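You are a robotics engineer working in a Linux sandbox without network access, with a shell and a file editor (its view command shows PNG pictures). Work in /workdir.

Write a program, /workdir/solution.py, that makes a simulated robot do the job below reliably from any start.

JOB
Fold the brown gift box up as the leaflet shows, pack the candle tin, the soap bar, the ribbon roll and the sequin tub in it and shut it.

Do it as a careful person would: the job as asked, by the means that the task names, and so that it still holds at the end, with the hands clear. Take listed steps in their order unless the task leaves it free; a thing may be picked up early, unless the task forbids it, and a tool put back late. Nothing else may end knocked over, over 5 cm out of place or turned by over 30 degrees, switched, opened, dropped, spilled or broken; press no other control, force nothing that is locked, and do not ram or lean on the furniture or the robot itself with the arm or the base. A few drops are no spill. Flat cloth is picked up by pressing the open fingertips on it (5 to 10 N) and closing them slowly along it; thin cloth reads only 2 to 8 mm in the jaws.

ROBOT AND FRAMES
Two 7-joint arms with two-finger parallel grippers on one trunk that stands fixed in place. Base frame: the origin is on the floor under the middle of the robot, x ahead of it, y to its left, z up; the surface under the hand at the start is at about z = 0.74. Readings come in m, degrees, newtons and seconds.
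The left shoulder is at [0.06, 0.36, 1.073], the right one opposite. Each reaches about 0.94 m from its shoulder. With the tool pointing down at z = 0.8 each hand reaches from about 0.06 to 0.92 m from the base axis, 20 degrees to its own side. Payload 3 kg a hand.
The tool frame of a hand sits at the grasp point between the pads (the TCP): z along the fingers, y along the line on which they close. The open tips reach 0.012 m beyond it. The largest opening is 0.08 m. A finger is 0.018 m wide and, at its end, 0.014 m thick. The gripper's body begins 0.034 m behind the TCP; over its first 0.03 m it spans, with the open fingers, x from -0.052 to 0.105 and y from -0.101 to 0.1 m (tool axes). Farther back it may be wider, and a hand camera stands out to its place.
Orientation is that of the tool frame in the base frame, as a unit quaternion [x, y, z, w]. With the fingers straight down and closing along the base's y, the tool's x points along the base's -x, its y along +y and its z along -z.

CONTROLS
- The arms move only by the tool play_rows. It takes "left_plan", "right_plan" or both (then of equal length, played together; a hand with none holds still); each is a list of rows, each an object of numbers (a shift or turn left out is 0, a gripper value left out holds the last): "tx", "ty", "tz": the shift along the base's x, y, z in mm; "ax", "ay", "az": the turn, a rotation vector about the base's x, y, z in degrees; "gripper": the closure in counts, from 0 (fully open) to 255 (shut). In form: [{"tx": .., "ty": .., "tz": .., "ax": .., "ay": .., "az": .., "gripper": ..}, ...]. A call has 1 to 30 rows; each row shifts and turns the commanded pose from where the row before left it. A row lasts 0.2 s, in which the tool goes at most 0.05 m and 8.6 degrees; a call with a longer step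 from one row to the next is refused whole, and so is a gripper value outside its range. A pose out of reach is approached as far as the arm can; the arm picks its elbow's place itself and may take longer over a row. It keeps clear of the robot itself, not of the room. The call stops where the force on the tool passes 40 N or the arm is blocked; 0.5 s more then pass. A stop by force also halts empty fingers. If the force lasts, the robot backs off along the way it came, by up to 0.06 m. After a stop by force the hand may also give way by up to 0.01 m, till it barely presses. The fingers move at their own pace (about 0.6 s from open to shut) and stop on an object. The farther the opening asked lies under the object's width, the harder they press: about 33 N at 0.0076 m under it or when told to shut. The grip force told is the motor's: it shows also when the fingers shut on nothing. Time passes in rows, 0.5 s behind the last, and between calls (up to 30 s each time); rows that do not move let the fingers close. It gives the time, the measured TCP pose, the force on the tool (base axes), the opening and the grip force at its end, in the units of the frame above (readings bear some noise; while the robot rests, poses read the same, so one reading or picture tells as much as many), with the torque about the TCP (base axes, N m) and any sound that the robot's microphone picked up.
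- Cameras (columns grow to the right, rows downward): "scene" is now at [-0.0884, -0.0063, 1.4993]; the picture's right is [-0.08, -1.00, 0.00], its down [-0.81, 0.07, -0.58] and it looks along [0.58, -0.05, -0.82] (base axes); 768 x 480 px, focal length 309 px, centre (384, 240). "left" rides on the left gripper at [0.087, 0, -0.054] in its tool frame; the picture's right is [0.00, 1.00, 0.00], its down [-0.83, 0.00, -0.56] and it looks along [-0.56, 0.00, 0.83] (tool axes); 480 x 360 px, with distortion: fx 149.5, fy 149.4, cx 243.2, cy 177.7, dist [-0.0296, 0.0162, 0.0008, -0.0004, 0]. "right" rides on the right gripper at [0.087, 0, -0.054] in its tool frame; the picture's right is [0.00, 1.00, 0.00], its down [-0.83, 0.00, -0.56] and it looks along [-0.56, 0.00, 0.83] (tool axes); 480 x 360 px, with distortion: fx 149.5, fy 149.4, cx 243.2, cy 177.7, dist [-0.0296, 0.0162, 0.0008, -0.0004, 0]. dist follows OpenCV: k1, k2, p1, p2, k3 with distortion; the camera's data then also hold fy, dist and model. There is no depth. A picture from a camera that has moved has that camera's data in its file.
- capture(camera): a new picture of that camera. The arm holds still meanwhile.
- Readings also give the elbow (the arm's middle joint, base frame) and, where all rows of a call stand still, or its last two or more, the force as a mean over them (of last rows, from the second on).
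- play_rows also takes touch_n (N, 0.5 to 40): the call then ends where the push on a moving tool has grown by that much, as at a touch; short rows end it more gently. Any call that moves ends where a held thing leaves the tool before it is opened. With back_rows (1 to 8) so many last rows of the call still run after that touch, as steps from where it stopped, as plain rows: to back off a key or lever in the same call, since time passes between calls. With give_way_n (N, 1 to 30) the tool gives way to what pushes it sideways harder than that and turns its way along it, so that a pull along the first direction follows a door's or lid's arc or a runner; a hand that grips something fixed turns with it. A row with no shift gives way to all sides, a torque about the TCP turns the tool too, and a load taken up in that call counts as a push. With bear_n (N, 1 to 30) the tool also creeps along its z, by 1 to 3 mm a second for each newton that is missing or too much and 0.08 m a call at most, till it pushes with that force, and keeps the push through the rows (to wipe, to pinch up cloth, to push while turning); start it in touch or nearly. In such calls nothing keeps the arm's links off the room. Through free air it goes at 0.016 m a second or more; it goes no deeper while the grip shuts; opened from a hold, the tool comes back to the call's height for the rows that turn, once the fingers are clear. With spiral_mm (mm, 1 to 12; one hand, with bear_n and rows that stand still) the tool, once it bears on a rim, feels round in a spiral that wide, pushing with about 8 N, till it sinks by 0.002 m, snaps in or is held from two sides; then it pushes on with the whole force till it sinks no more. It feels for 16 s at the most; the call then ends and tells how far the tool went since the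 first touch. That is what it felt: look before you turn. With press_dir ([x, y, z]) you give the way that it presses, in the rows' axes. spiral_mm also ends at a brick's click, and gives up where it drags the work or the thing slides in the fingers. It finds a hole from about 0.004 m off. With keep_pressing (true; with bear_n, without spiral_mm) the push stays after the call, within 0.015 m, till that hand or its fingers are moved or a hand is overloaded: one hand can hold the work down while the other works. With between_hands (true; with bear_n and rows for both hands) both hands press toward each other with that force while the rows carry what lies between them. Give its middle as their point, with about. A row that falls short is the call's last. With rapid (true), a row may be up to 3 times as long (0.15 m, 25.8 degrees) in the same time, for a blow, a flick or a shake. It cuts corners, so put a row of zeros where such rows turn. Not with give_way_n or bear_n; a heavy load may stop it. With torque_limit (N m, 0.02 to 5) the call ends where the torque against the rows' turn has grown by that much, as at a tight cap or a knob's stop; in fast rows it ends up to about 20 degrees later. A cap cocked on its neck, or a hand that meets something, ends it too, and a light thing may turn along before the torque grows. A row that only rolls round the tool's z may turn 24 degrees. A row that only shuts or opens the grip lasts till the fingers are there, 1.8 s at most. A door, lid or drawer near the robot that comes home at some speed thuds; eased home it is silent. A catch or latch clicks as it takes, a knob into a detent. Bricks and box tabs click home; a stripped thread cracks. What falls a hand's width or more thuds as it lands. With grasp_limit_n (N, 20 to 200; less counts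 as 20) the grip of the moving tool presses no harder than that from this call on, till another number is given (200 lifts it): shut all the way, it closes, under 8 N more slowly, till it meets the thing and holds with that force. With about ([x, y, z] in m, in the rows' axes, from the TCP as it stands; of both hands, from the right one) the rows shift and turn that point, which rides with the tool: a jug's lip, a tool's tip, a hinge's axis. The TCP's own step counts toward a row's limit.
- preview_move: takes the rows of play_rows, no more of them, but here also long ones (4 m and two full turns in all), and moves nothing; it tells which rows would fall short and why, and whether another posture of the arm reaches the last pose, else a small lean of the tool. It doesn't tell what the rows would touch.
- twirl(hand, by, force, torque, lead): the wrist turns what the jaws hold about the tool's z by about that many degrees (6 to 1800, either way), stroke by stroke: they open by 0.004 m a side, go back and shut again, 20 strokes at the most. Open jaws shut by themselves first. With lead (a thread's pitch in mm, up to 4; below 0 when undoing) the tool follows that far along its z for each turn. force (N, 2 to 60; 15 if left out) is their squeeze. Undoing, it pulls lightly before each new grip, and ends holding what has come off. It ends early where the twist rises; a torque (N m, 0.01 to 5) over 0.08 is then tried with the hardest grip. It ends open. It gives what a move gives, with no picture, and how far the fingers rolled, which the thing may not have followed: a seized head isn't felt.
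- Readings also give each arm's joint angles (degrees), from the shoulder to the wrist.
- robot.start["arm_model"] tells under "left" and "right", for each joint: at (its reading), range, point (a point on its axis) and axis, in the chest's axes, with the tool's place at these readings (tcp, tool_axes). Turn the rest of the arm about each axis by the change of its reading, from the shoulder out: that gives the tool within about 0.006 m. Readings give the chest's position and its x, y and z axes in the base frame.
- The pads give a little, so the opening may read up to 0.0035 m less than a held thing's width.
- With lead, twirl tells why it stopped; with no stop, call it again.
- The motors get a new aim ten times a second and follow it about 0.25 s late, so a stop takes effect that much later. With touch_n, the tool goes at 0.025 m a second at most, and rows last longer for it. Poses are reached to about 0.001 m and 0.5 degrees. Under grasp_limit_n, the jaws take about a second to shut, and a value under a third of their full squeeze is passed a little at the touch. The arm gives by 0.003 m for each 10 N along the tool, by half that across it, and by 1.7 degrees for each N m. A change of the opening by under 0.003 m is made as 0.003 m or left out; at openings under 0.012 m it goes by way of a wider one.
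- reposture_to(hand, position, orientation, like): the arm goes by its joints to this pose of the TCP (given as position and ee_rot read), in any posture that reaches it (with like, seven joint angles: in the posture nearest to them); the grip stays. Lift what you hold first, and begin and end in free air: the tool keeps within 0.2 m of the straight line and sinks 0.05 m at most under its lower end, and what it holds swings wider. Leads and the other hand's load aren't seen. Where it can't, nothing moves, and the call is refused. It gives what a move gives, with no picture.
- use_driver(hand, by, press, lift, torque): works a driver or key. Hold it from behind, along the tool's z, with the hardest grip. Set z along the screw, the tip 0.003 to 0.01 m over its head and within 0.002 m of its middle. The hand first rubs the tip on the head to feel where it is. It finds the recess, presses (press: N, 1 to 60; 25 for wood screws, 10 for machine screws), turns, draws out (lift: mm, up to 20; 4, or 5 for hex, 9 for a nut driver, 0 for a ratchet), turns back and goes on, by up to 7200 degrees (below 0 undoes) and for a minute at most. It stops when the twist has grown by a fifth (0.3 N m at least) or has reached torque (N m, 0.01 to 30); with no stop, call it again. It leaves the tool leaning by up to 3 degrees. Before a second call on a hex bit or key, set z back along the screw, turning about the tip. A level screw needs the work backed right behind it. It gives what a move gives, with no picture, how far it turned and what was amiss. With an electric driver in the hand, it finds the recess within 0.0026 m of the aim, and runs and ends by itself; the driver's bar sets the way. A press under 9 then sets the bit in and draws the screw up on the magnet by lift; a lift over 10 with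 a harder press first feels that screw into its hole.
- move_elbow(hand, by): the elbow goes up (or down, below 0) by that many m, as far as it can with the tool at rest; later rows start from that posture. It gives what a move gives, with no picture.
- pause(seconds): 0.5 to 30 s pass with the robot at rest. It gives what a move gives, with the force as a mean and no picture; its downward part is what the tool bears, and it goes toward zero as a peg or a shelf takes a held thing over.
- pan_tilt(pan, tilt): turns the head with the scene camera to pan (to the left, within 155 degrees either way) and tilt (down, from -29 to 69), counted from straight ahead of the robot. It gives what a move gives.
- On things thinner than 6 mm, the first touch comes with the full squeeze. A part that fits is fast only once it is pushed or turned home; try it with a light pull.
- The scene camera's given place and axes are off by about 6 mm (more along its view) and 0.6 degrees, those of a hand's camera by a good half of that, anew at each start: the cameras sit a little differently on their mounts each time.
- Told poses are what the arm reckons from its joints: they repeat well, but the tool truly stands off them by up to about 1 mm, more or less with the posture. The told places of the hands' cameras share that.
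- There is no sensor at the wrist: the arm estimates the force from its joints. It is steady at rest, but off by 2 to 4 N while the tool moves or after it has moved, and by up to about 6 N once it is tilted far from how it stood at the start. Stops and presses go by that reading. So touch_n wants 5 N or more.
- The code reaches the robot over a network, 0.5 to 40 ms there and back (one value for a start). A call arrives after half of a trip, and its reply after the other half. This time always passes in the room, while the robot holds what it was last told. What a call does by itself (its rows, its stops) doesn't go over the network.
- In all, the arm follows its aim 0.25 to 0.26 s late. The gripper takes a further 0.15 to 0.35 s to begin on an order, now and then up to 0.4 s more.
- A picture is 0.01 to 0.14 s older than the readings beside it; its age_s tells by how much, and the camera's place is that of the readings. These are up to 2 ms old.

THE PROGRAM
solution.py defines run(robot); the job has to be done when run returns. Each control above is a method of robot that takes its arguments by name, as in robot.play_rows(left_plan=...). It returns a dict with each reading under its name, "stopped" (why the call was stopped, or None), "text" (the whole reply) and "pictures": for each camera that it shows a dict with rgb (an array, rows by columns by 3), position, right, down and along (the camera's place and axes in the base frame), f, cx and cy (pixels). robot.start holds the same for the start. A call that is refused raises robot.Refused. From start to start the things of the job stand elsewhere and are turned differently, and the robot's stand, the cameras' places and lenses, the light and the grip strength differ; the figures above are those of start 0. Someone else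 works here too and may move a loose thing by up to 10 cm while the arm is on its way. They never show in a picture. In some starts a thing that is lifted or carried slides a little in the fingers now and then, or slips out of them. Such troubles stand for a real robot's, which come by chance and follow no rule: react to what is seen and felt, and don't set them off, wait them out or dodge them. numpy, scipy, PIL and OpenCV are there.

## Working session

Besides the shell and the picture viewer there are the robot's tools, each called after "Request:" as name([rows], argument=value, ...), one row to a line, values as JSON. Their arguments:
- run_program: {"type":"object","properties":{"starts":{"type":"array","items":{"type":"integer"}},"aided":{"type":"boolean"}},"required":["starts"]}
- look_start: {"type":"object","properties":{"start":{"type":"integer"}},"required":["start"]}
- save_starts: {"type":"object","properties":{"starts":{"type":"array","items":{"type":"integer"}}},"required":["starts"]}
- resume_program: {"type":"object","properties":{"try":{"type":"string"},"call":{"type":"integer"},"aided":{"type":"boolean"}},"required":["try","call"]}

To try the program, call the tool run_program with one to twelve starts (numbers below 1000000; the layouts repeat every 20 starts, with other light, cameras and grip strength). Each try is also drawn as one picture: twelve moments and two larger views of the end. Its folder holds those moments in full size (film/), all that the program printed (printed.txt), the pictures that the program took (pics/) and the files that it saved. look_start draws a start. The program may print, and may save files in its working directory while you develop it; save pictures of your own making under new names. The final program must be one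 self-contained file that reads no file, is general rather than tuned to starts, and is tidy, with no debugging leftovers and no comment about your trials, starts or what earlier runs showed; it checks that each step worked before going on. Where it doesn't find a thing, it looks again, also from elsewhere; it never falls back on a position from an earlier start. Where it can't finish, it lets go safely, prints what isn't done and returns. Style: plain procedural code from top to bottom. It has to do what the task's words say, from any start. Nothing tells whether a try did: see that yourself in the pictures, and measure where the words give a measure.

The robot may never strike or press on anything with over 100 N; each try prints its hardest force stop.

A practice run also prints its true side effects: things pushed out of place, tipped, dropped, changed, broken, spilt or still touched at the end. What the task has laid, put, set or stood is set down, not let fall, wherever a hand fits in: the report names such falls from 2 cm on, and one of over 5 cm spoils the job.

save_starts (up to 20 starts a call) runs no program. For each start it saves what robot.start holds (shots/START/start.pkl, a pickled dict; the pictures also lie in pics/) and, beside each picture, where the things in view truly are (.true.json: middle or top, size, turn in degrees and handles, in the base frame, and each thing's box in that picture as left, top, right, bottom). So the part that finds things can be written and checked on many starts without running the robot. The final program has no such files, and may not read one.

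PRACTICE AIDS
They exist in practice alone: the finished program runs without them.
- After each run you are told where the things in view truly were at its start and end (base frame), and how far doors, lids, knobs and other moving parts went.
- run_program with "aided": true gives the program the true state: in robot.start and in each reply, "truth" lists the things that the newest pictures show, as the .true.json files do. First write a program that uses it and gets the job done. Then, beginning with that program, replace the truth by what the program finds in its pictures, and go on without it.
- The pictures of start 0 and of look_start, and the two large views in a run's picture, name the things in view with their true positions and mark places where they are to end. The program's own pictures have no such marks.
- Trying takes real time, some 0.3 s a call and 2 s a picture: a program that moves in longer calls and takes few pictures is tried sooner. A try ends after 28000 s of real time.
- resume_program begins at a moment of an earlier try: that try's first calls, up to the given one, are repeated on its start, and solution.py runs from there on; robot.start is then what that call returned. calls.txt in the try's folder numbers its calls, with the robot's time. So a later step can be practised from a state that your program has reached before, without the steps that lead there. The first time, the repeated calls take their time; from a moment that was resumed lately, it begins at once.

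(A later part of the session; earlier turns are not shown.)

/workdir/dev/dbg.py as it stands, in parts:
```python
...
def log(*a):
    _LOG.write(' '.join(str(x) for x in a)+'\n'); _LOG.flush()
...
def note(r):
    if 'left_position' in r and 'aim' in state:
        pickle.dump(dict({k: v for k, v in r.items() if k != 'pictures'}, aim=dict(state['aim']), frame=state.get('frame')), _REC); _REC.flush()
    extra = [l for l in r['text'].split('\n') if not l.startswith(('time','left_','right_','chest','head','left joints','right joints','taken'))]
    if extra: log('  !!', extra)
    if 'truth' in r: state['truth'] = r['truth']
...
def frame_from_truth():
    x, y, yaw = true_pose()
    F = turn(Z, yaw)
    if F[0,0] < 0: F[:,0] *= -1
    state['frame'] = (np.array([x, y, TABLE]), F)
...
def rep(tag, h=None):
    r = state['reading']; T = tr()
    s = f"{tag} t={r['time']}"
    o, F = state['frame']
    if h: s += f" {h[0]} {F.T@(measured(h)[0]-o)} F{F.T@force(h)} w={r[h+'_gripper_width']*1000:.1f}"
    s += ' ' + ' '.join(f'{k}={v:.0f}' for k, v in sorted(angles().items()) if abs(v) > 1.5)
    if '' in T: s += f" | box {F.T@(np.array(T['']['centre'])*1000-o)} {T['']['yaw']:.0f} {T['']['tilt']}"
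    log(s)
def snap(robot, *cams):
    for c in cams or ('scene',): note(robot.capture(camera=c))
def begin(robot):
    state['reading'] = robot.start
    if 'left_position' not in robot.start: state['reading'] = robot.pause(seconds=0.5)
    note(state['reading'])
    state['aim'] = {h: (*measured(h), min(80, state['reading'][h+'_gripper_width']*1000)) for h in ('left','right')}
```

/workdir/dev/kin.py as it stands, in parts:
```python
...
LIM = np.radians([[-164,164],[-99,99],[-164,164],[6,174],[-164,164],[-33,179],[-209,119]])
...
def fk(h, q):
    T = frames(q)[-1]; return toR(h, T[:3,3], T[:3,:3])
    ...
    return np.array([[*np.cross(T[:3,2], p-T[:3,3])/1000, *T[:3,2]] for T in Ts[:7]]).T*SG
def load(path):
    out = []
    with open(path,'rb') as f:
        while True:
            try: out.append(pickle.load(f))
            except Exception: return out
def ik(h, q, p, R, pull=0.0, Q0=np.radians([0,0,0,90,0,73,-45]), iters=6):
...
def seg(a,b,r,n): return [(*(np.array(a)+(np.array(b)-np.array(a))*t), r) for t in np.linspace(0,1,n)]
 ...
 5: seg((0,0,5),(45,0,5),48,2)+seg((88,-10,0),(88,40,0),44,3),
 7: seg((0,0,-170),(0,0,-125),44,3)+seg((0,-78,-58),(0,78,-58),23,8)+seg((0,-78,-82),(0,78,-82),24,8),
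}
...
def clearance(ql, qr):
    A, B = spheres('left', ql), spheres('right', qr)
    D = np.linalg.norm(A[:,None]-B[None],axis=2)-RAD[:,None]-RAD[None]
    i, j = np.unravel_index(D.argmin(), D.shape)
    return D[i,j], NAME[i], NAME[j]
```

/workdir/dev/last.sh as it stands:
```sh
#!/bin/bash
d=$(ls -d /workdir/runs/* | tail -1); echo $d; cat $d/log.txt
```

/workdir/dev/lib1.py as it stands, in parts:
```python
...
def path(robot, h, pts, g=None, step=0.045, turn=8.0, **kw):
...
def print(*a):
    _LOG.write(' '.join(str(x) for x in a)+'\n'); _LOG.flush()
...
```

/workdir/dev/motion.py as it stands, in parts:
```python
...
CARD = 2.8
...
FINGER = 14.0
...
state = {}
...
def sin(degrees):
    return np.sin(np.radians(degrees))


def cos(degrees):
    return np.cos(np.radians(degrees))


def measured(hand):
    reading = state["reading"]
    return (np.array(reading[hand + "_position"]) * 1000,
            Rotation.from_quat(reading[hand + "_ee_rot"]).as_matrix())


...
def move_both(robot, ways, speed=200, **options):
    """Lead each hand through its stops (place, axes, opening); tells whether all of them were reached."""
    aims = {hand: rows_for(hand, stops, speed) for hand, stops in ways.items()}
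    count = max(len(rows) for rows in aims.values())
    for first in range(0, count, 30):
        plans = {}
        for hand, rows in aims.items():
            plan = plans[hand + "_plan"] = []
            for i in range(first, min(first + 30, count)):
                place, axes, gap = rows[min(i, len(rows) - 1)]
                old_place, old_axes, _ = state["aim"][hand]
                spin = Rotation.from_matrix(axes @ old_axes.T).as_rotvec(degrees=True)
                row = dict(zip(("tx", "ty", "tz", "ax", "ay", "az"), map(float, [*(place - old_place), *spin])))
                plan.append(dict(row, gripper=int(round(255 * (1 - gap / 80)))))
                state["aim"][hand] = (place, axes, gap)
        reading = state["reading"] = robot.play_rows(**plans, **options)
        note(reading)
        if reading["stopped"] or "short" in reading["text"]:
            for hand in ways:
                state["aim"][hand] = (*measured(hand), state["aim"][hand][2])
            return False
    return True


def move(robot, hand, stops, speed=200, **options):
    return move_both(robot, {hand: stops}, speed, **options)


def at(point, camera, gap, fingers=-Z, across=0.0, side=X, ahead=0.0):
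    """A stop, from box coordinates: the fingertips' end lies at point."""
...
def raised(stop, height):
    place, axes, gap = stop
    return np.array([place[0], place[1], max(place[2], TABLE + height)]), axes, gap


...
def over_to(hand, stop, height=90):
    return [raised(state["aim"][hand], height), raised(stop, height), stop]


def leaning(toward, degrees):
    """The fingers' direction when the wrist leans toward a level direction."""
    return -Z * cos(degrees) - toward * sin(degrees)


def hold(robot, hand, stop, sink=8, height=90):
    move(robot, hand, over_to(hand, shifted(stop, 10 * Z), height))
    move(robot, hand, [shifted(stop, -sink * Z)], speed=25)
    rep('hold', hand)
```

View /workdir/pics/all.png

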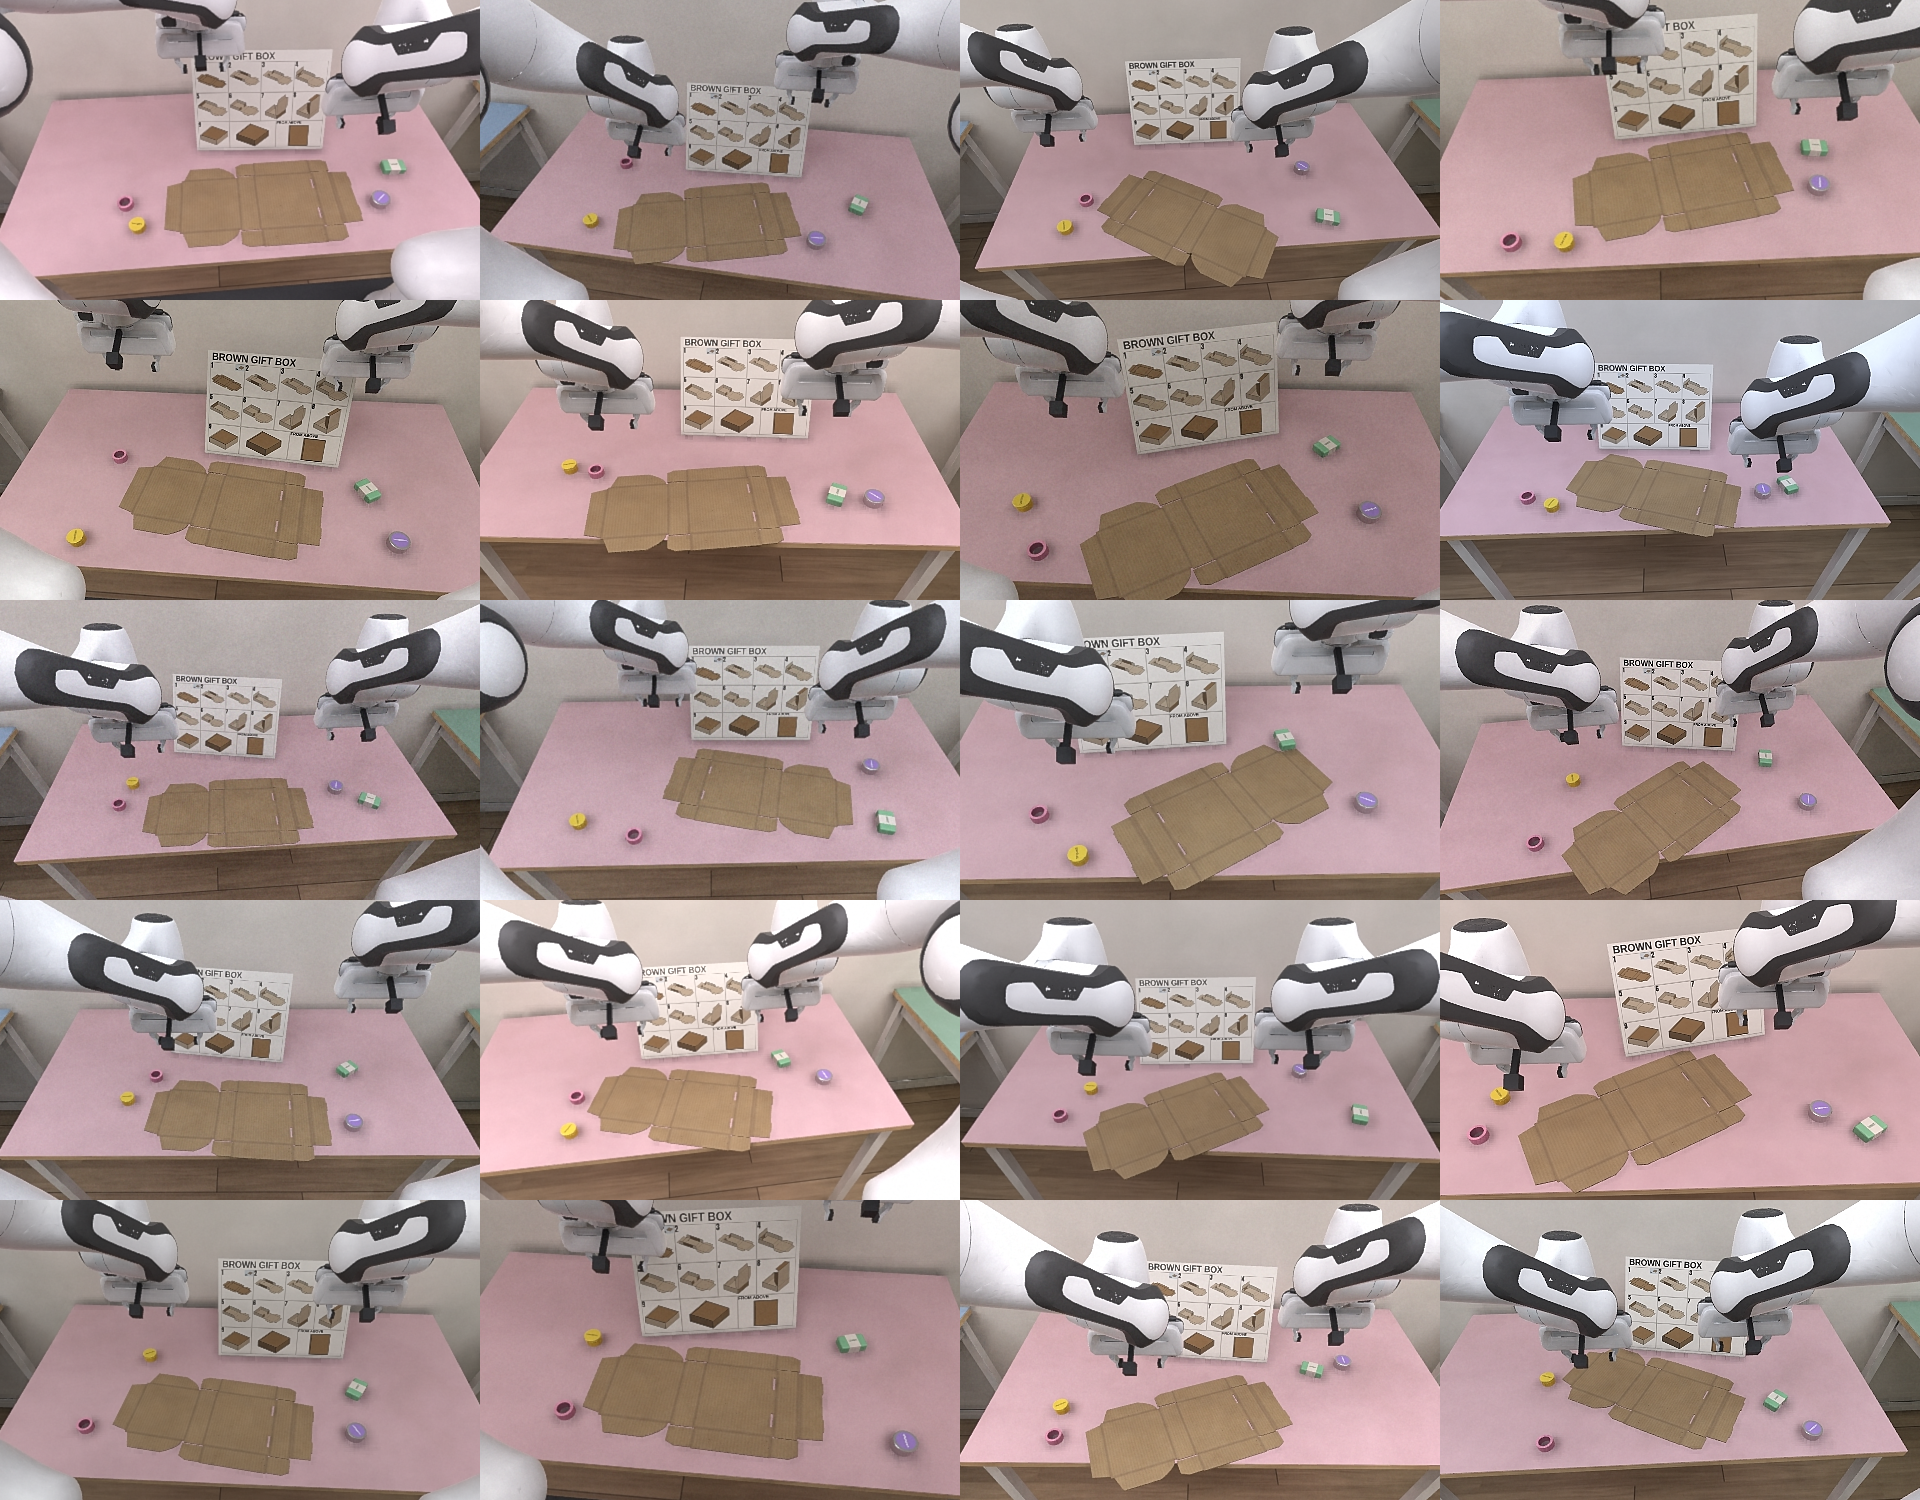

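```bash
cd /workdir; python3 - <<'E'
s=open('dev/kin.py').read()
s=s.replace("+seg((0,-78,-82),(0,78,-82),24,8),","+seg((0,-78,-82),(0,78,-82),24,8)+seg((-34,0,-60),(-34,0,-70),19,2)+seg((50,0,-80),(88,0,-68),18,3)+seg((0,0,0),(0,0,-25),16,2),")
s=s.replace("def load(path)","def load_rec(path)")
open('dev/kin.py','w').write(s)
s=open('dev/dbg.py').read()
s=s.replace("    log(s)\ndef snap","    if W['c'][0] < 40: s += ' CLR %.0f %s %s' % W['c']\n    if W['j'][0] < 12: s += ' LIM %.0f %s' % W['j']\n    if W['e'] > 2: s += ' IKERR %.0f' % W['e']\n    W.update(c=(999,'',''), j=(999,''), e=0)\n    log(s)\ndef snap")
s+='''
W = dict(c=(999,'',''), j=(999,''), e=0)
def watch(aims):
    r = state['reading']
    q = {h: np.radians(r[h+'_joint angles']) for h in ('left','right')}
    for i in range(max(len(v) for v in aims.values())):
        for h, rows in aims.items():
            if i < len(rows):
                q[h], e = ik(h, q[h], *rows[i][:2]); W['e'] = max(W['e'], e)
                m = np.degrees(np.minimum(q[h]-LIM[:,0], LIM[:,1]-q[h]))
                if m.min() < W['j'][0]: W['j'] = (m.min(), h[0]+str(m.argmin()+1))
        W['c'] = min(W['c'], clearance(q['left'], q['right']))
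'''
open('dev/dbg.py','w').write(s)
s=open('dev/motion.py').read()
s=s.replace("    count = max(len(rows) for rows in aims.values())\n","    count = max(len(rows) for rows in aims.values())\n    watch(aims)\n")
open('dev/motion.py','w').write(s)
E
cat > dev/build.sh <<'E'
#!/bin/bash
cd /workdir; cat dev/motion.py dev/kin.py dev/dbg.py dev/fold.py > solution.py; cat >> solution.py
E
chmod +x dev/build.sh
cat > dev/dry.py <<'E'
import sys, os, json, pickle, numpy as np
sys.path.insert(0,'/workdir/dev')
import kin
from scipy.spatial.transform import Rotation
class Robot:
    class Refused(Exception): pass
    def __init__(s, n):
        s.start = pickle.load(open(f'/workdir/shots/{n}/start.pkl','rb'))
        s.truth = s.start['truth'] = json.load(open(f'/workdir/shots/{n}/pics/000_scene.true.json'))['things']
        s.q = {h: np.radians(s.start[h+'_joint angles']) for h in ('left','right')}
        s.aim = {h: [np.array(s.start[h+'_position'])*1000, Rotation.from_quat(s.start[h+'_ee_rot']).as_matrix(), 80] for h in s.q}; s.t = 0
    def reading(s):
        r = dict(stopped=None, text='time', time=round(s.t,1), truth=s.truth, pictures={})
        for h in s.q:
            p,R = kin.fk(h,s.q[h])
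            r.update({h+'_position':p/1000, h+'_ee_rot':Rotation.from_matrix(R).as_quat(), h+'_force':[0,0,0], h+'_torque':[0,0,0], h+'_gripper_width':s.aim[h][2]/1000, h+'_grasp_force':0, h+'_joint angles':np.degrees(s.q[h])})
        return r
    def play_rows(s, left_plan=None, right_plan=None, **k):
        for h,plan in (('left',left_plan),('right',right_plan)):
            for row in plan or []:
                a = s.aim[h]; a[0] = a[0]+[row.get(k,0) for k in ('tx','ty','tz')]
                a[1] = Rotation.from_rotvec([row.get(k,0) for k in ('ax','ay','az')],degrees=True).as_matrix()@a[1]
                if 'gripper' in row: a[2] = 80*(1-row['gripper']/255)
                s.q[h],_ = kin.ik(h,s.q[h],a[0],a[1])
        s.t += 0.5+0.2*len(left_plan or right_plan); return s.reading()
    def pause(s, seconds): return s.reading()
    def capture(s, camera): return dict(text='time', truth=s.truth, pictures={})
os.makedirs('/tmp/dry',exist_ok=True); os.chdir('/tmp/dry')
for n in sys.argv[1:]:
    g = {}; exec(compile(open('/workdir/solution.py').read(),'solution.py','exec'), g); g['run'](Robot(int(n)))
    print('== start', n)
    for l in open('log.txt'):
        k = min([l.find(w) for w in (' CLR',' LIM',' IKERR') if w in l] or [-1])
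        if k >= 0: print(l.split(' t=')[0], l[k:].rstrip())
E
dev/build.sh <<'E'

def run(robot):
    begin(robot); frame_from_truth()
    A, B = 'left', 'right'
    move_both(robot, {A: [at((0,200,150), Y, 80)], B: [at((0,-100,150), -Y, 80)]})
    hold(robot, A, at((0,172,CARD), Y, 80, leaning(Y,20), ahead=9))
    snap(robot)
    o, F = state['frame']
    out = X; hinge = np.array([96.5, 20, 0]); length = 53.5
    def corner(reach, height):
        return at(hinge + reach*out + height*Z, -Y, 80, -Z-0.045*out, 40, out)
    move(robot, B, over_to(B, corner(length+5, 12)))
    move(robot, B, [corner(length+5, -0.3), corner(length-3, -0.3)], speed=20); rep('edge', B)
    for k in range(4):
        try:
            r = state['reading'] = robot.play_rows(right_plan=[dict(tz=1.5)]*8, bear_n=7, press_dir=list(-F@out)); note(r)
        except robot.Refused as e:
            log('refused', e); return
        rep('lift', B)
    state['aim'][B] = (*measured(B), 80)
    for a in (75, 90):
        move(robot, B, [corner(length*cos(a)+1.4, 42)], speed=40); rep(f'a{a}', B)
    way = []
    for a in (105,120,135,150,160,165):
        way.append(corner(40*cos(a)+1.4*sin(a), 40*sin(a)+1.4*(1-cos(a))))
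        move(robot, B, way[-1:], speed=40); rep(f'a{a}', B)
    move(robot, B, way[-2::-1]+[corner(6,43), corner(6,78)], speed=80); rep('done', B)
E
python3 dev/dry.py 8
```

```text
== start 8
```

Request:
run_program(starts=[8], aided=true)

```text
start 8: the program ran to its end; ended at 28 s after 19 calls; force stops 0; side effects: fair box lid is still touched; picture: runs/014_start8/film.png
truly, at the start (base frame, m): brown gift box middle [0.542, -0.087, 0.741], turned -1.0 degrees; candle tin middle [0.615, -0.406, 0.753], turned -20.0 degrees; brown gift box inside top [0.542, -0.085, 0.743], turned -1.0 degrees; soap bar middle [0.544, -0.508, 0.752], turned -123.0 degrees; ribbon roll middle [0.587, 0.372, 0.75], turned 12.0 degrees; sequin tub middle [0.688, 0.34, 0.752], turned -95.0 degrees; brown gift box lid flap middle [0.548, 0.253, 0.741], turned to 0.0 degrees (shut 90.0, open 0.0); brown gift box lid middle [0.546, 0.144, 0.741], turned to 0.0 degrees (shut 90.0, open 0.0); brown gift box inner wall middle [0.54, -0.264, 0.741], turned to -0.0 degrees (shut 90.0, open 0.0); brown gift box left lid wing middle [0.433, 0.15, 0.741], turned to 0.0 degrees (shut 90.0, open 0.0); brown gift box wall top middle [0.54, -0.235, 0.741], turned to -0.0 degrees (shut 90.0, open 0.0); brown gift box front wall middle [0.541, -0.205, 0.741], turned to -0.0 degrees (shut 90.0, open 0.0); brown gift box right lid wing middle [0.659, 0.146, 0.741], turned to 0.0 degrees (shut 90.0, open 0.0); brown gift box back wall middle [0.544, 0.031, 0.741], turned to -0.0 degrees (shut 90.0, open 0.0); brown gift box left front ear middle [0.418, -0.202, 0.741], turned to -0.0 degrees (shut 90.0, open 0.0); brown gift box right front ear middle [0.664, -0.206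, 0.741], turned to -0.0 degrees (shut 90.0, open 0.0)
truly, at the end (base frame, m): brown gift box middle [0.541, -0.087, 0.742], turned -1.0 degrees; candle tin middle [0.615, -0.406, 0.753], turned -20.0 degrees; brown gift box inside top [0.541, -0.086, 0.743], turned -1.0 degrees; soap bar middle [0.544, -0.508, 0.752], turned -123.0 degrees; ribbon roll middle [0.587, 0.372, 0.75], turned 12.0 degrees; sequin tub middle [0.688, 0.34, 0.752], turned -95.0 degrees; brown gift box back wall middle [0.544, 0.031, 0.741], turned to -0.0 degrees (shut 90.0, open 0.0); brown gift box lid middle [0.546, 0.144, 0.741], turned to 0.0 degrees (shut 90.0, open 0.0); brown gift box right side middle [0.664, -0.09, 0.742], turned to 0.9 degrees (shut 90.0, open 0.0); brown gift box right lid wing middle [0.659, 0.145, 0.742], turned to 0.0 degrees (shut 90.0, open 0.0); brown gift box right back ear middle [0.667, 0.027, 0.742], turned to 0.1 degrees (shut 90.0, open 0.0); brown gift box left lid wing middle [0.434, 0.15, 0.742], turned to 0.0 degrees (shut 90.0, open 0.0); brown gift box left back ear middle [0.421, 0.033, 0.742], turned to 0.2 degrees (shut 90.0, open 0.0); brown gift box lid flap middle [0.549, 0.252, 0.741], turned to 0.0 degrees (shut 90.0, open 0.0); brown gift box right front ear middle [0.661, -0.208, 0.742], turned to -0.0 degrees (shut 90.0, open 0.0); brown gift box front wall middle [0.538, -0.206, 0.742], turned to -0.0 degrees (shut 90.0, open 0.0)
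truly, parts that move: brown gift box lid flap turns from 90 (shut) to 0 (open) degrees: 0 at the start, 0 to 0 on the way, 0 at the end; brown gift box lid turns from 90 (shut) to 0 (open) degrees: 0 at the start, 0 to 3.1 on the way, 0 at the end; brown gift box inner wall turns from 90 (shut) to 0 (open) degrees: -0 at the start, -0 to -0 on the way, -0 at the end; brown gift box left lid wing turns from 90 (shut) to 0 (open) degrees: 0 at the start, 0 to 0 on the way, 0 at the end; brown gift box wall top turns from 90 (shut) to 0 (open) degrees: -0 at the start, -0 to -0 on the way, 0 at the end; brown gift box front wall turns from 90 (shut) to 0 (open) degrees: -0 at the start, -0 to -0 on the way, -0 at the end; brown gift box right lid wing turns from 90 (shut) to 0 (open) degrees: 0 at the start, 0 to 0 on the way, 0 at the end; brown gift box back wall turns from 90 (shut) to 0 (open) degrees: -0 at the start, -0 to -0 on the way, -0 at the end
```

```bash
cd /workdir; dev/last.sh
```

```text
/workdir/runs/014_start8
hold t=6.1 l [  0.9 167.3  16.5] F[-4.6  1.  16.7] w=79.7  | box [-0.4 -0.6  2. ] -1 0
edge t=10.2 r [109.7  19.7  14.5] F[7.3 1.7 2.9] w=80.0  | box [-0.4 -0.6  1. ] -1 0
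lift t=12.3 r [107.9  18.7  24.9] F[ 5.9  0.4 -0.9] w=80.0 Rs=3 lid=3 | box [-1.4 -0.6  9. ] -1 3
lift t=14.4 r [91.9 19.9 37.4] F[-0.5 -0.8 -0.3] w=80.0  | box [-1.4 -0.6  2. ] -1 0
lift t=16.5 r [72.3 20.9 49.2] F[-0.5 -0.9  1.1] w=80.0  | box [-1.4 -0.6  2. ] -1 0
lift t=18.7 r [52.6 20.2 61.3] F[-0.3 -0.7 -1. ] w=80.0  | box [-1.4 -0.6  2. ] -1 0
a75 t=19.9 r [72.1 19.4 55.2] F[ 0.6 -2.   0.4] w=80.0  | box [-1.4 -0.6  2. ] -1 0
a90 t=20.9 r [58.6 19.8 56. ] F[0.1 1.1 1.3] w=80.0  | box [-1.4 -0.6  2. ] -1 0
a105 t=21.8 r [48.4 20.  54.1] F[-0.6 -1.1  2.1] w=80.0  | box [-1.4 -0.6  2. ] -1 0
a120 t=22.7 r [38.8 20.4 51. ] F[-0.4 -0.1  1.5] w=80.0  | box [-1.4 -0.6  2. ] -1 0
a135 t=23.7 r [30.2 19.4 44.8] F[-0.5 -0.6 -0.1] w=80.0  | box [-1.4 -0.6  2. ] -1 0
a150 t=24.6 r [23.5 19.6 36.6] F[ 1.  -1.3  0.7] w=80.0  | box [-1.4 -0.6  2. ] -1 0
a160 t=25.3 r [19.9 19.8 30.1] F[0.8 0.  0.3] w=80.0  | box [-1.4 -0.6  2. ] -1 0
a165 t=26.1 r [18.7 20.  27.1] F[ 0.9 -1.3 -0.2] w=80.0  | box [-1.4 -0.6  2. ] -1 0
done t=28.4 r [62.6 19.7 92.1] F[-1.4  0.1 -1.8] w=80.0  | box [-1.4 -0.6  2. ] -1 0
```

```bash
cd /workdir; cut -c1-150 runs/009_start16/log.txt; tail -45 runs/009_start16/solution.py
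```

```text
hold 8.1 [-52.5  -0.6  17.1] [-1.1, -1.3, 13.2] {} [([-316.6, 0.1, 2.0], -8.0, 0)]
side [-0.   -0.01 -0.01]
down 11.4 [60.5  1.2 12.5] [0.3, -0.2, -1.1] {} [([-316.6, 0.1, 2.0], -8.0, 0)]
in 12.7 [54.   0.2 12.6] [2.9, 8.4, -1.1] {} [([-317.6, 0.0, 2.0], -8.0, 0)]
1 13.4 [54.   0.2 12.9] [3.5, 7.6, -1.6] {'lid flap': 0.6} [([-317.6, 0.0, 1.0], -8.0, 0)]
2 14.1 [53.9  0.2 14.5] [3.7, 7.4, -1.4] {'lid flap': 2.5} [([-317.6, 0.0, 2.0], -8.0, 0)]
3 14.8 [53.9  0.2 14.7] [3.6, 7.4, -1.5] {'lid flap': 2.8} [([-317.6, 0.0, 2.0], -8.0, 0)]
4 15.5 [53.8  0.5 16. ] [3.5, 7.4, -1.4] {'lid flap': 3.8} [([-317.6, 0.0, 2.0], -8.0, 0)]
5 16.2 [53.8  0.2 17.8] [4.4, 7.1, -2.0] {'lid flap': 4.8} [([-317.6, 0.0, 1.0], -8.0, 0)]
6 16.9 [53.8  0.2 18.1] [4.4, 7.4, -2.1] {'lid flap': 5.2} [([-317.6, 0.0, 2.0], -8.0, 0)]
8 17.7 [49.6  0.8 20. ] [0.8, 1.6, -2.0] {'lid flap': 0.9} [([-317.4, -1.0, 1.0], -8.0, 0)]
off 18.8 [60.5  0.6 20.6] [2.1, -0.2, -0.9] {'lid flap': 0.9} [([-317.4, -1.0, 2.0], -8.0, 0)]
outer [-0.01 -0.05 -0.01]
down 24.5 [104.9   0.5  12.4] [1.1, -0.8, -0.9] {'lid flap': 0.9} [([-317.4, -1.0, 2.0], -8.0, 0)]
in 25.8 [98.5  0.3 12.6] [1.7, 8.2, -0.2] {'lid flap': 0.8} [([-317.4, -1.0, 2.0], -8.0, 0)]
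1 26.5 [98.5  0.3 12.8] [2.0, 7.5, -2.0] {'lid flap': 0.9} [([-317.4, -1.0, 2.0], -8.0, 0)]
2 27.2 [98.7  0.2 13.9] [1.9, 7.6, -2.9] {'lid flap': 2.2} [([-317.4, -1.0, 2.0], -8.0, 0)]
3 28.0 [98.5  0.3 14.8] [1.7, 7.8, -3.1] {'lid flap': 3.5} [([-317.4, -1.0, 2.0], -8.0, 0)]
4 28.7 [98.3  0.4 16. ] [3.1, 8.0, -2.6] {'lid flap': 4.7} [([-317.4, -1.0, 2.0], -8.0, 0)]
5 29.4 [97.5  0.3 16.6] [2.4, 7.7, -2.2] {'lid flap': 5.9} [([-317.4, -1.0, 2.0], -8.0, 0)]
6 30.1 [97.5  0.4 17.4] [2.1, 7.1, -1.6] {'lid flap': 6.9} [([-317.4, -1.0, 2.0], -8.0, 0)]
8 30.8 [97.3  0.2 19.4] [3.1, 6.7, -3.8] {'lid flap': 9.2} [([-317.4, -1.0, 2.0], -8.0, 0)]
10 31.5 [96.7  0.3 21.1] [3.5, 7.2, -4.2] {'lid flap': 11.4} [([-317.4, -1.0, 2.0], -8.0, 0)]
13 32.2 [96.2  0.3 24.1] [3.7, 5.8, -4.2] {'lid flap': 15.1} [([-317.4, -1.0, 2.0], -8.0, 0)]
16 32.9 [95.   0.4 27.3] [3.5, 8.1, -3.0] {'lid flap': 19.9} [([-317.4, -1.0, 2.0], -8.0, 0)]
20 33.6 [93.8  0.4 31.2] [1.4, 8.5, -3.9] {'lid flap': 25.4} [([-317.4, -1.0, 2.0], -8.0, 0)]
25 34.4 [90.8  0.2 36.9] [2.5, 7.3, -2.6] {'lid flap': 34.0} [([-317.4, -1.0, 2.0], -8.0, 0)]
off 35.9 [105.    1.1  37.5] [-0.5, -2.2, -0.4] {'lid flap': 11.8} [([-317.4, -1.0, 2.0], -8.0, 0)]
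later 42.1 [104.5  -0.   72.6] [1.3, -1.0, -1.0] {'lid flap': 11.8} [([-316.4, -0.9, 2.0], -8.0, 0)]
fold45 48.9 [40.9  0.5 32.6] [5.4, 4.0, 0.6] {'lid flap': 47.3} [([-317.4, -1.0, 2.0], -8.0, 0)]
held 50.4 [40.7  0.5 32.8] [5.3, 4.0, 0.8] {'lid flap': 47.7} [([-317.4, -1.0, 2.0], -8.0, 0)]
released 52.1 [72.6  0.9 16.8] [1.2, 0.3, -1.1] {'lid flap': 22.7} [([-317.4, -1.0, 2.0], -8.0, 0)]
later 57.6 [72.4  1.2 16.6] [1.0, 0.7, -0.7] {'lid flap': 22.7} [([-317.4, -1.0, 2.0], -8.0, 0)]
fold60 60.9 [31.4  0.9 38.1] [2.2, 1.7, -2.3] {'lid flap': 61.9} [([-317.4, -1.0, 2.0], -8.0, 0)]
held 62.4 [31.7  1.  37.9] [2.2, 1.5, -1.7] {'lid flap': 61.4} [([-317.4, -1.0, 2.0], -8.0, 0)]
released 64.1 [73.   0.7 16.5] [0.4, -1.1, -0.4] {'lid flap': 30.9} [([-317.4, -1.0, 2.0], -8.0, 0)]
later 69.6 [72.1  1.1 16.5] [1.0, -0.3, -0.7] {'lid flap': 30.9} [([-317.4, -1.0, 2.0], -8.0, 0)]
fold90 72.8 [14.8  1.1 44.2] [1.6, 2.3, -1.8] {'lid flap': 90.5} [([-317.4, -1.0, 2.0], -8.0, 0)]
held 74.3 [14.3  1.  44.1] [1.4, 2.1, -1.7] {'lid flap': 91.2} [([-317.4, -1.0, 2.0], -8.0, 0)]
released 76.2 [72.7  1.3 16.3] [2.5, -0.5, -0.9] {'lid flap': 47.6} [([-317.4, -1.0, 2.0], -8.0, 0)]
later 81.7 [72.4  1.3 16.4] [2.4, -0.5, -0.7] {'lid flap': 47.6} [([-317.4, -1.0, 2.0], -8.0, 0)]
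fold105 88.2 [ 5.   1.3 44.1] [1.0, 3.5, 0.2] {'lid flap': 107.3} [([-316.4, -0.9, 2.0], -8.0, 0)]
held 89.7 [ 5.1  1.3 43.7] [0.9, 3.2, 0.1] {'lid flap': 107.3} [([-316.4, -0.9, 2.0], -8.0, 0)]
released 91.4 [73.1  1.1 15.9] [1.9, 0.5, 0.2] {'lid flap': 56.6} [([-316.4, -0.9, 2.0], -8.0, 0)]
later 96.9 [72.7  1.1 16. ] [2.1, 0.7, 0.0] {'lid flap': 56.6} [([-316.4, -0.9, 2.0], -8.0, 0)]
fold120 100.1 [-3.3  1.1 40.3] [3.1, 4.4, 0.2] {'lid flap': 121.9} [([-316.4, -0.9, 2.0], -8.0, 0)]
held 101.6 [-3.6  1.1 40.3] [2.5, 3.7, 0.8] {'lid flap': 122.1} [([-316.4, -0.9, 2.0], -8.0, 0)]
released 103.3 [72.4  1.5 16.2] [1.5, 0.9, -0.5] {'lid flap': 65.5} [([-316.4, -0.9, 2.0], -8.0, 0)]
later 108.8 [72.1  1.5 16.3] [1.5, 0.8, -0.3] {'lid flap': 65.5} [([-316.4, -0.9, 2.0], -8.0, 0)]
fold135 113.5 [-11.2   1.1  34.2] [4.3, 3.1, -0.2] {'lid flap': 137.8} [([-316.4, -0.9, 2.0], -8.0, 0)]
held 115.0 [-11.3   1.1  34.2] [4.3, 2.8, -0.4] {'lid flap': 137.8} [([-316.4, -0.9, 2.0], -8.0, 0)]
released 116.7 [73.2  1.3 15.4] [4.0, 0.4, -0.1] {'lid flap': 75.3} [([-316.4, -0.9, 2.0], -8.0, 0)]
later 122.2 [72.8  1.2 15.6] [4.3, 0.5, -0.2] {'lid flap': 75.3} [([-316.4, -0.9, 2.0], -8.0, 0)]
later 152.7 [72.8  1.2 15.6] [4.2, 0.4, -0.1] {'lid flap': 75.3} [([-316.4, -0.9, 2.0], -8.0, 0)]
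def print(*a):
    _LOG.write(' '.join(str(x) for x in a)+'\n'); _LOG.flush()
def rot(axis, a): return Rot.from_euler(axis, a, degrees=True).as_matrix()
def run(robot):
    note(robot.start)
    box_from_truth(robot.start['truth'])
    S['o'] = B(0,317.2,0); S['R'] = S['R'] @ rot('z', 90)
    Z = lambda a, t=0: S['R'] @ rot('y', t) @ rot('z', a) @ frame([0,0,-1],[0,1,0])
    W, Hh = 'left', 'right'
    path(robot, W, [(B(120,0,200), Z(180))], g=255)
    H = Z(0,-25); c2 = H @ np.array([9,0,12])/1000
    path(robot, Hh, [(B(-55,0,100)-c2, H), (B(-55,0,10)-c2, H)])
    path(robot, Hh, [(B(-55,0,-4)-c2, H)], step=0.004)
    rep('hold', Hh)
    robot.capture(camera='scene')
    L = 45.5
    for name, R, c, g in (('side', Z(180,0), (-9,0,12), 255), ('outer', Z(270,0), (0,-54,12), 0)):
        c = R @ np.array(c)/1000
        print(name, c)
        path(robot, W, [(B(L+6,0,60)-c, R)], g=g)
        robot.capture(camera=W)
        path(robot, W, [(B(L+6,0,12)-c, R), (B(L+6,0,0)-c, R)], step=0.01); rep('down', W)
        x = L-3.5
        path(robot, W, [(B(x,0,0)-c, R)], step=0.003); rep('in', W)
        for z in (1,2,3,4,5,6,8,10,13,16,20,25):
            path(robot, W, [(B(x-L+math.sqrt(L*L-z*z),0,z)-c, R)]); rep(f'{z}', W)
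            if z>5 and ang().get('lid flap',0) < 2: break
        path(robot, W, [(B(L+6,0,z)-c, R)], step=0.004); rep('off', W)
        path(robot, W, [(B(L+6,0,60)-c, R)])
        if z == 25: break
    else: return
    note(robot.pause(seconds=5)); rep('later', W)
    R = Z(180, 25)
    c = R @ np.array([-9,0,12])/1000
    path(robot, W, [(B(60,0,40)-c, R)], g=255)
    for a in (45, 60, 90, 105, 120, 135):
        def at(t, r=36): return B(r*math.cos(t)+1.4*math.sin(t), 0, 1.4+r*math.sin(t)-1.4*math.cos(t))-c
        if a == 105:
            path(robot, Hh, [(B(-55,0,20)-c2, H), (B(-100,0,20)-c2, H), (B(-100,0,-4)-c2, H)], step=0.008)
        path(robot, W, [(B(60,0,9)-c, R)], step=0.01)
        path(robot, W, [(at(math.radians(u)), R) for u in np.linspace(15,a,8)], step=0.01); rep(f'fold{a}', W)
        note(robot.pause(seconds=1)); rep('held', W)
        path(robot, W, [(at(math.radians(u)), R) for u in np.linspace(a,15,5)]+[(B(60,0,10)-c, R)]); rep('released', W)
        note(robot.pause(seconds=5)); rep('later', W)
    note(robot.pause(seconds=30)); rep('later', W)
```

```bash
cd /workdir; cat > dev/fold.py <<'E'

def crease(robot, hand, hinge, out, length, camera, by_pad, lean=(0, 0), final=165):
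    """Lift a flat flap by its edge and bend it over, so far that it springs back to upright."""
    hinge = np.array([*hinge, 0.0])
    gap, across = (80, 40) if by_pad else (0, -FINGER)

    def corner(reach, height, angle=0):
        tilt = np.interp(angle, (45, 105), lean)
        fingers = leaning(camera, tilt) - (0.045 * out if by_pad else 0)
        return at(hinge + reach * out + height * Z, camera, gap, fingers, across, out, 9)

    move(robot, hand, over_to(hand, corner(length + 5, 12)))
    move(robot, hand, [corner(length + 5, -0.5), corner(length - 4.5, -0.5)], speed=20); rep('edge', hand)
    for part in (range(4, 21, 4), range(24, 41, 4), range(44, 61, 4)):
        move(robot, hand, [corner(length * cos(a) - np.interp(a, (0, 20, 60), (5, 6, 3)), length * sin(a) - np.interp(a, (0, 30, 60), (0.5, 0.5, 5)), a) for a in part], speed=25); rep('lifted', hand)
    way = [corner(length * cos(a) + CARD / 2, length * sin(a) - 12, a) for a in (75, 90)]
    way += [corner((length - 13) * cos(a) + CARD / 2 * sin(a), (length - 13) * sin(a) + CARD / 2 * (1 - cos(a)), a) for a in np.linspace(105, final, 5)]
    for w in way:
        move(robot, hand, [w], speed=40); rep('bent', hand)
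    move(robot, hand, way[-2:-6:-1] + [corner(6, length - 10, 105), corner(6, 78, 105)], speed=80); rep('done', hand)


def fold_ear(robot, hand, sx, sy, final=160):
    hinge = np.array([sx * 97.5, sy * 88.0, 33.0])
    out, along = sx * X, sy * Y
    camera = along

    def push(a):
        ray = along * cos(a) - out * sin(a)
        normal = out * cos(a) + along * sin(a)
        return at(hinge + 40 * ray + normal * (CARD / 2 + FINGER * abs(normal[0]) + 9 * abs(normal[1])), camera, 0)

    move(robot, hand, over_to(hand, push(-25)))
    move(robot, hand, [push(a) for a in np.linspace(0, 90, 7)], speed=60); rep('ear 90', hand)
    move(robot, hand, [push(a) for a in np.linspace(105, final, 5)], speed=60); rep('ear bent', hand)
    move(robot, hand, [push(130), push(100), raised(push(85), 90)], speed=100); rep('ear done', hand)
E
cat > /tmp/r.py <<'E'

def run(robot):
    begin(robot); frame_from_truth()
    A, B = 'left', 'right'
    move_both(robot, {A: [at((0,200,150), -X, 80)], B: [at((0,-100,150), -Y, 80)]})
    snap(robot)
    for sx in (1, -1):
        hold(robot, A, at((-sx*30,70,CARD), -X, 80), sink=10)
        crease(robot, B, (sx*96.5, -75), sx*X, 53.5, -Y, sx>0, (0, 20))
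        move(robot, B, [at((0,-170,90), -Y, 80)])
        snap(robot)
E
dev/build.sh < /tmp/r.py; python3 dev/dry.py 8 0 12 17
```

```text
== start 8
hold  CLR 39 8.18 8.19
edge  CLR 11 6.4 5.7
lifted  CLR 11 6.4 5.7
lifted  CLR 13 6.4 5.7
lifted  CLR 14 6.4 5.8
bent  CLR 28 6.4 5.8
bent  CLR 35 8.18 8.10
bent  CLR 38 8.18 8.10
bent  CLR 39 8.18 8.10
bent  CLR 38 8.18 8.9
bent  CLR 36 8.18 8.19
bent  CLR 31 8.18 8.19
done  CLR 36 8.18 8.19
bent  CLR 39 8.18 8.3
== start 0
hold  CLR 39 8.18 8.19
edge  CLR -14 6.4 5.7
lifted  CLR -14 6.4 5.7
lifted  CLR -13 6.4 5.7
lifted  CLR -10 6.4 5.7
bent  CLR 4 6.4 5.8
bent  CLR 13 6.4 5.8
bent  CLR 27 6.4 5.8
bent  CLR 31 6.4 5.8
bent  CLR 27 6.4 5.8
bent  CLR 24 6.4 5.8
bent  CLR 22 6.4 5.8
done  CLR 24 6.4 5.8
hold  LIM 11 r4
edge  CLR 2 5.7 8.19 LIM 0 r4 IKERR 146
lifted  CLR 2 5.7 5.7 LIM 4 r4
lifted  CLR -22 5.7 5.8 LIM 6 r4
lifted  CLR -24 5.7 5.8 LIM 11 r4
bent  CLR 12 5.7 5.8 LIM 11 r4
bent  CLR 37 6.4 5.8
bent  CLR 38 6.4 5.8
done  LIM 7 r6
== start 12
hold  CLR 39 8.18 8.19
edge  CLR 25 6.4 5.7
lifted  CLR 25 6.4 5.7
lifted  CLR 27 6.4 5.7
lifted  CLR 27 6.4 5.8
bent  CLR 33 8.18 8.10
bent  CLR 35 8.18 8.10
bent  CLR 38 8.18 8.10
bent  CLR 39 8.18 8.10
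bent  CLR 38 8.18 8.9
bent  CLR 36 8.18 8.19
bent  CLR 31 8.18 8.19
done  CLR 36 8.18 8.19
edge  LIM 7 r4
lifted  LIM 11 r4
bent  LIM 11 r4
bent  LIM 11 r4
bent  LIM 12 r4
bent  CLR 39 8.18 8.3
done  LIM 8 r4
== start 17
hold  CLR 39 8.18 8.19
edge  CLR 38 8.18 8.18
lifted  CLR 34 8.18 8.10
lifted  CLR 31 8.18 8.10
lifted  CLR 31 8.18 8.10
bent  CLR 33 8.18 8.10
bent  CLR 35 8.18 8.10
bent  CLR 38 8.18 8.10
bent  CLR 39 8.18 8.10
bent  CLR 38 8.18 8.9
bent  CLR 36 8.18 8.19
bent  CLR 31 8.18 8.19
done  CLR 36 8.18 8.19
bent  CLR 39 8.18 8.3
```

Request:
run_program(starts=[8], aided=true)

```text
start 8: the program ran to its end; ended at 49 s after 36 calls; force stops 0; side effects: fair box is still touched; fair box back is still touched; picture: runs/015_start8/film.png
truly, at the start (base frame, m): brown gift box middle [0.542, -0.087, 0.741], turned -1.0 degrees; candle tin middle [0.615, -0.406, 0.753], turned -20.0 degrees; brown gift box inside top [0.542, -0.085, 0.743], turned -1.0 degrees; soap bar middle [0.544, -0.508, 0.752], turned -123.0 degrees; ribbon roll middle [0.587, 0.372, 0.75], turned 12.0 degrees; sequin tub middle [0.688, 0.34, 0.752], turned -95.0 degrees; brown gift box lid flap middle [0.548, 0.253, 0.741], turned to 0.0 degrees (shut 90.0, open 0.0); brown gift box lid middle [0.546, 0.144, 0.741], turned to 0.0 degrees (shut 90.0, open 0.0); brown gift box inner wall middle [0.54, -0.264, 0.741], turned to -0.0 degrees (shut 90.0, open 0.0); brown gift box left lid wing middle [0.433, 0.15, 0.741], turned to 0.0 degrees (shut 90.0, open 0.0); brown gift box wall top middle [0.54, -0.235, 0.741], turned to -0.0 degrees (shut 90.0, open 0.0); brown gift box front wall middle [0.541, -0.205, 0.741], turned to -0.0 degrees (shut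 90.0, open 0.0); brown gift box right lid wing middle [0.659, 0.146, 0.741], turned to 0.0 degrees (shut 90.0, open 0.0); brown gift box back wall middle [0.544, 0.031, 0.741], turned to -0.0 degrees (shut 90.0, open 0.0); brown gift box left front ear middle [0.418, -0.202, 0.741], turned to -0.0 degrees (shut 90.0, open 0.0); brown gift box right front ear middle [0.664, -0.206, 0.741], turned to -0.0 degrees (shut 90.0, open 0.0)
truly, at the end (base frame, m): brown gift box middle [0.546, -0.089, 0.741], turned -1.0 degrees; candle tin middle [0.615, -0.406, 0.753], turned -20.0 degrees; brown gift box inside top [0.546, -0.088, 0.743], turned -1.0 degrees; soap bar middle [0.544, -0.508, 0.752], turned -123.0 degrees; ribbon roll middle [0.587, 0.372, 0.75], turned 12.0 degrees; sequin tub middle [0.688, 0.34, 0.752], turned -95.0 degrees; brown gift box back wall middle [0.548, 0.029, 0.741], turned to -0.0 degrees (shut 90.0, open 0.0); brown gift box inner wall middle [0.542, -0.267, 0.742], turned to -0.0 degrees (shut 90.0, open 0.0); brown gift box wall top middle [0.543, -0.237, 0.742], turned to -0.0 degrees (shut 90.0, open 0.0); brown gift box right back ear middle [0.671, 0.026, 0.742], turned to 0.5 degrees (shut 90.0, open 0.0); brown gift box front wall middle [0.543, -0.207, 0.742], turned to 0.0 degrees (shut 90.0, open 0.0); brown gift box right side middle [0.669, -0.092, 0.742], turned to 0.0 degrees (shut 90.0, open 0.0); brown gift box left back ear middle [0.425, 0.031, 0.743], turned to 0.0 degrees (shut 90.0, open 0.0); brown gift box lid middle [0.551, 0.142, 0.741], turned to 0.0 degrees (shut 90.0, open 0.0); brown gift box left front ear middle [0.42, -0.204, 0.743], turned to -0.0 degrees (shut 90.0, open 0.0); brown gift box right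 front ear middle [0.666, -0.209, 0.742], turned to 0.0 degrees (shut 90.0, open 0.0)
truly, parts that move: brown gift box lid flap turns from 90 (shut) to 0 (open) degrees: 0 at the start, 0 to 0 on the way, 0 at the end; brown gift box lid turns from 90 (shut) to 0 (open) degrees: 0 at the start, 0 to 0 on the way, 0 at the end; brown gift box inner wall turns from 90 (shut) to 0 (open) degrees: -0 at the start, -0 to -0 on the way, -0 at the end; brown gift box left lid wing turns from 90 (shut) to 0 (open) degrees: 0 at the start, 0 to 0 on the way, 0 at the end; brown gift box wall top turns from 90 (shut) to 0 (open) degrees: -0 at the start, -0 to -0 on the way, -0 at the end; brown gift box front wall turns from 90 (shut) to 0 (open) degrees: -0 at the start, -0 to -0 on the way, 0 at the end; brown gift box right lid wing turns from 90 (shut) to 0 (open) degrees: 0 at the start, 0 to 0 on the way, 0 at the end; brown gift box back wall turns from 90 (shut) to 0 (open) degrees: -0 at the start, -0 to 0.4 on the way, -0 at the end
```

```bash
cd /workdir; dev/last.sh
```

```text
/workdir/runs/015_start8
hold t=6.4 l [-29.3  69.   14.4] F[-6.5  6.8 18.8] w=80.0  | box [ 0.6 -0.6  1. ] -1 0 CLR 38 8.18 8.19
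edge t=10.4 r [109.1 -67.3  14.5] F[10.4 -1.6  1.6] w=80.0  | box [-0.3 -1.6  1. ] -1 0 CLR 12 6.4 5.7
lifted t=11.9 r [100.6 -65.5  30.9] F[-0.2  0.1  0. ] w=80.0  | box [-2.3 -2.6  1. ] -2 0 CLR 11 6.4 5.7
lifted t=13.5 r [ 92.5 -65.8  45.8] F[-0.4 -1.2  0.1] w=80.0  | box [-1.3 -2.6  1. ] -2 0 CLR 11 6.4 5.7
lifted t=15.0 r [ 80.1 -66.4  55.8] F[ 0.5  0.3 -0.4] w=80.0  | box [-1.3 -2.6  1. ] -2 0 CLR 13 6.4 5.7
bent t=16.7 r [ 71.5 -67.1  53.2] F[-0.3 -1.1 -0.1] w=80.0  | box [-1.3 -2.6  1. ] -2 0 CLR 28 6.4 5.8
bent t=17.6 r [ 57.5 -68.5  56.1] F[ 1.2  0.4 -1. ] w=80.0  | box [-1.3 -2.6  1. ] -2 0 CLR 30 8.18 8.10
bent t=19.3 r [ 47.8 -70.2  56.4] F[ 0.1  0.6 -0.2] w=80.0  | box [-1.3 -2.6  1. ] -2 0 CLR 33 8.18 8.10
bent t=20.3 r [ 37.2 -70.2  53. ] F[ 0.7 -0.4  0.5] w=80.0  | box [-1.3 -2.6  1. ] -2 0 CLR 35 8.18 8.10
bent t=21.2 r [ 28.9 -69.6  47.1] F[1.1 0.5 0.3] w=80.0  | box [-1.3 -2.6  1. ] -2 0 CLR 34 8.18 8.9
bent t=22.1 r [ 22.1 -69.5  38.1] F[1.  1.1 1.9] w=80.0  | box [-1.3 -2.6  1. ] -2 0 CLR 32 8.18 8.19
bent t=23.1 r [ 17.5 -70.   28.7] F[0.7 1.1 0.5] w=80.0  | box [-1.3 -2.6  1. ] -2 0 CLR 28 8.18 8.19
done t=25.2 r [ 62.3 -70.3  93.1] F[ 0.7  0.4 -0.3] w=80.0  | box [-1.3 -2.6  1. ] -2 0 CLR 32 8.18 8.19
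hold t=29.9 l [30.4 69.  14.5] F[-7.4  6.4 18.8] w=80.0  | box [-1.3 -2.6  1. ] -2 0
edge t=33.9 r [-164.5  -65.4   10.6] F[-11.9   0.6   4.1] w=0.0  | box [-0.3 -2.6  1. ] -2 0
lifted t=35.5 r [-157.2  -66.9   27.4] F[-5.4 -2.4 -3.6] w=0.0 Ls=15 | box [ 2.7 -2.6  2. ] -1 0
lifted t=37.0 r [-147.5  -65.    43.1] F[-1.7 -0.   0.6] w=0.0 Ls=2 | box [ 3.7 -2.5  1. ] -1 0
lifted t=38.5 r [-134.5  -66.5   53.5] F[-1.   0.4 -1.1] w=0.0 Ls=2 | box [ 3.7 -2.5  1. ] -1 0
bent t=39.5 r [-126.4  -67.4   53. ] F[-0.6  0.1  0. ] w=0.0 Ls=2 | box [ 3.7 -2.5  1. ] -1 0
bent t=40.4 r [-112.2  -68.4   55.1] F[-0.6  1.6 -1.1] w=0.0 Ls=2 | box [ 3.7 -2.5  1. ] -1 0
bent t=41.3 r [-101.3  -69.8   55.2] F[-1.4  0.6 -0.5] w=0.0 Ls=2 | box [ 3.7 -2.5  1. ] -1 0
bent t=42.3 r [-92.2 -69.7  50.4] F[ 0.2  0.3 -0.8] w=0.0 Ls=2 | box [ 3.7 -2.5  1. ] -1 0
bent t=43.2 r [-83.1 -69.2  44.7] F[ 0.3  0.5 -1.2] w=0.0 Ls=2 | box [ 3.7 -2.5  1. ] -1 0
bent t=44.1 r [-76.6 -70.3  35.9] F[-0.3 -1.   0.4] w=0.0 Ls=2 | box [ 3.7 -2.5  1. ] -1 0
bent t=45.0 r [-71.8 -69.8  26.6] F[-0.9  0.3 -0.5] w=0.0 Ls=2 | box [ 3.7 -2.5  1. ] -1 0
done t=47.2 r [-116.6  -70.    91.7] F[0.8 0.3 0.4] w=0.0 Ls=2 | box [ 3.7 -2.5  1. ] -1 0
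```

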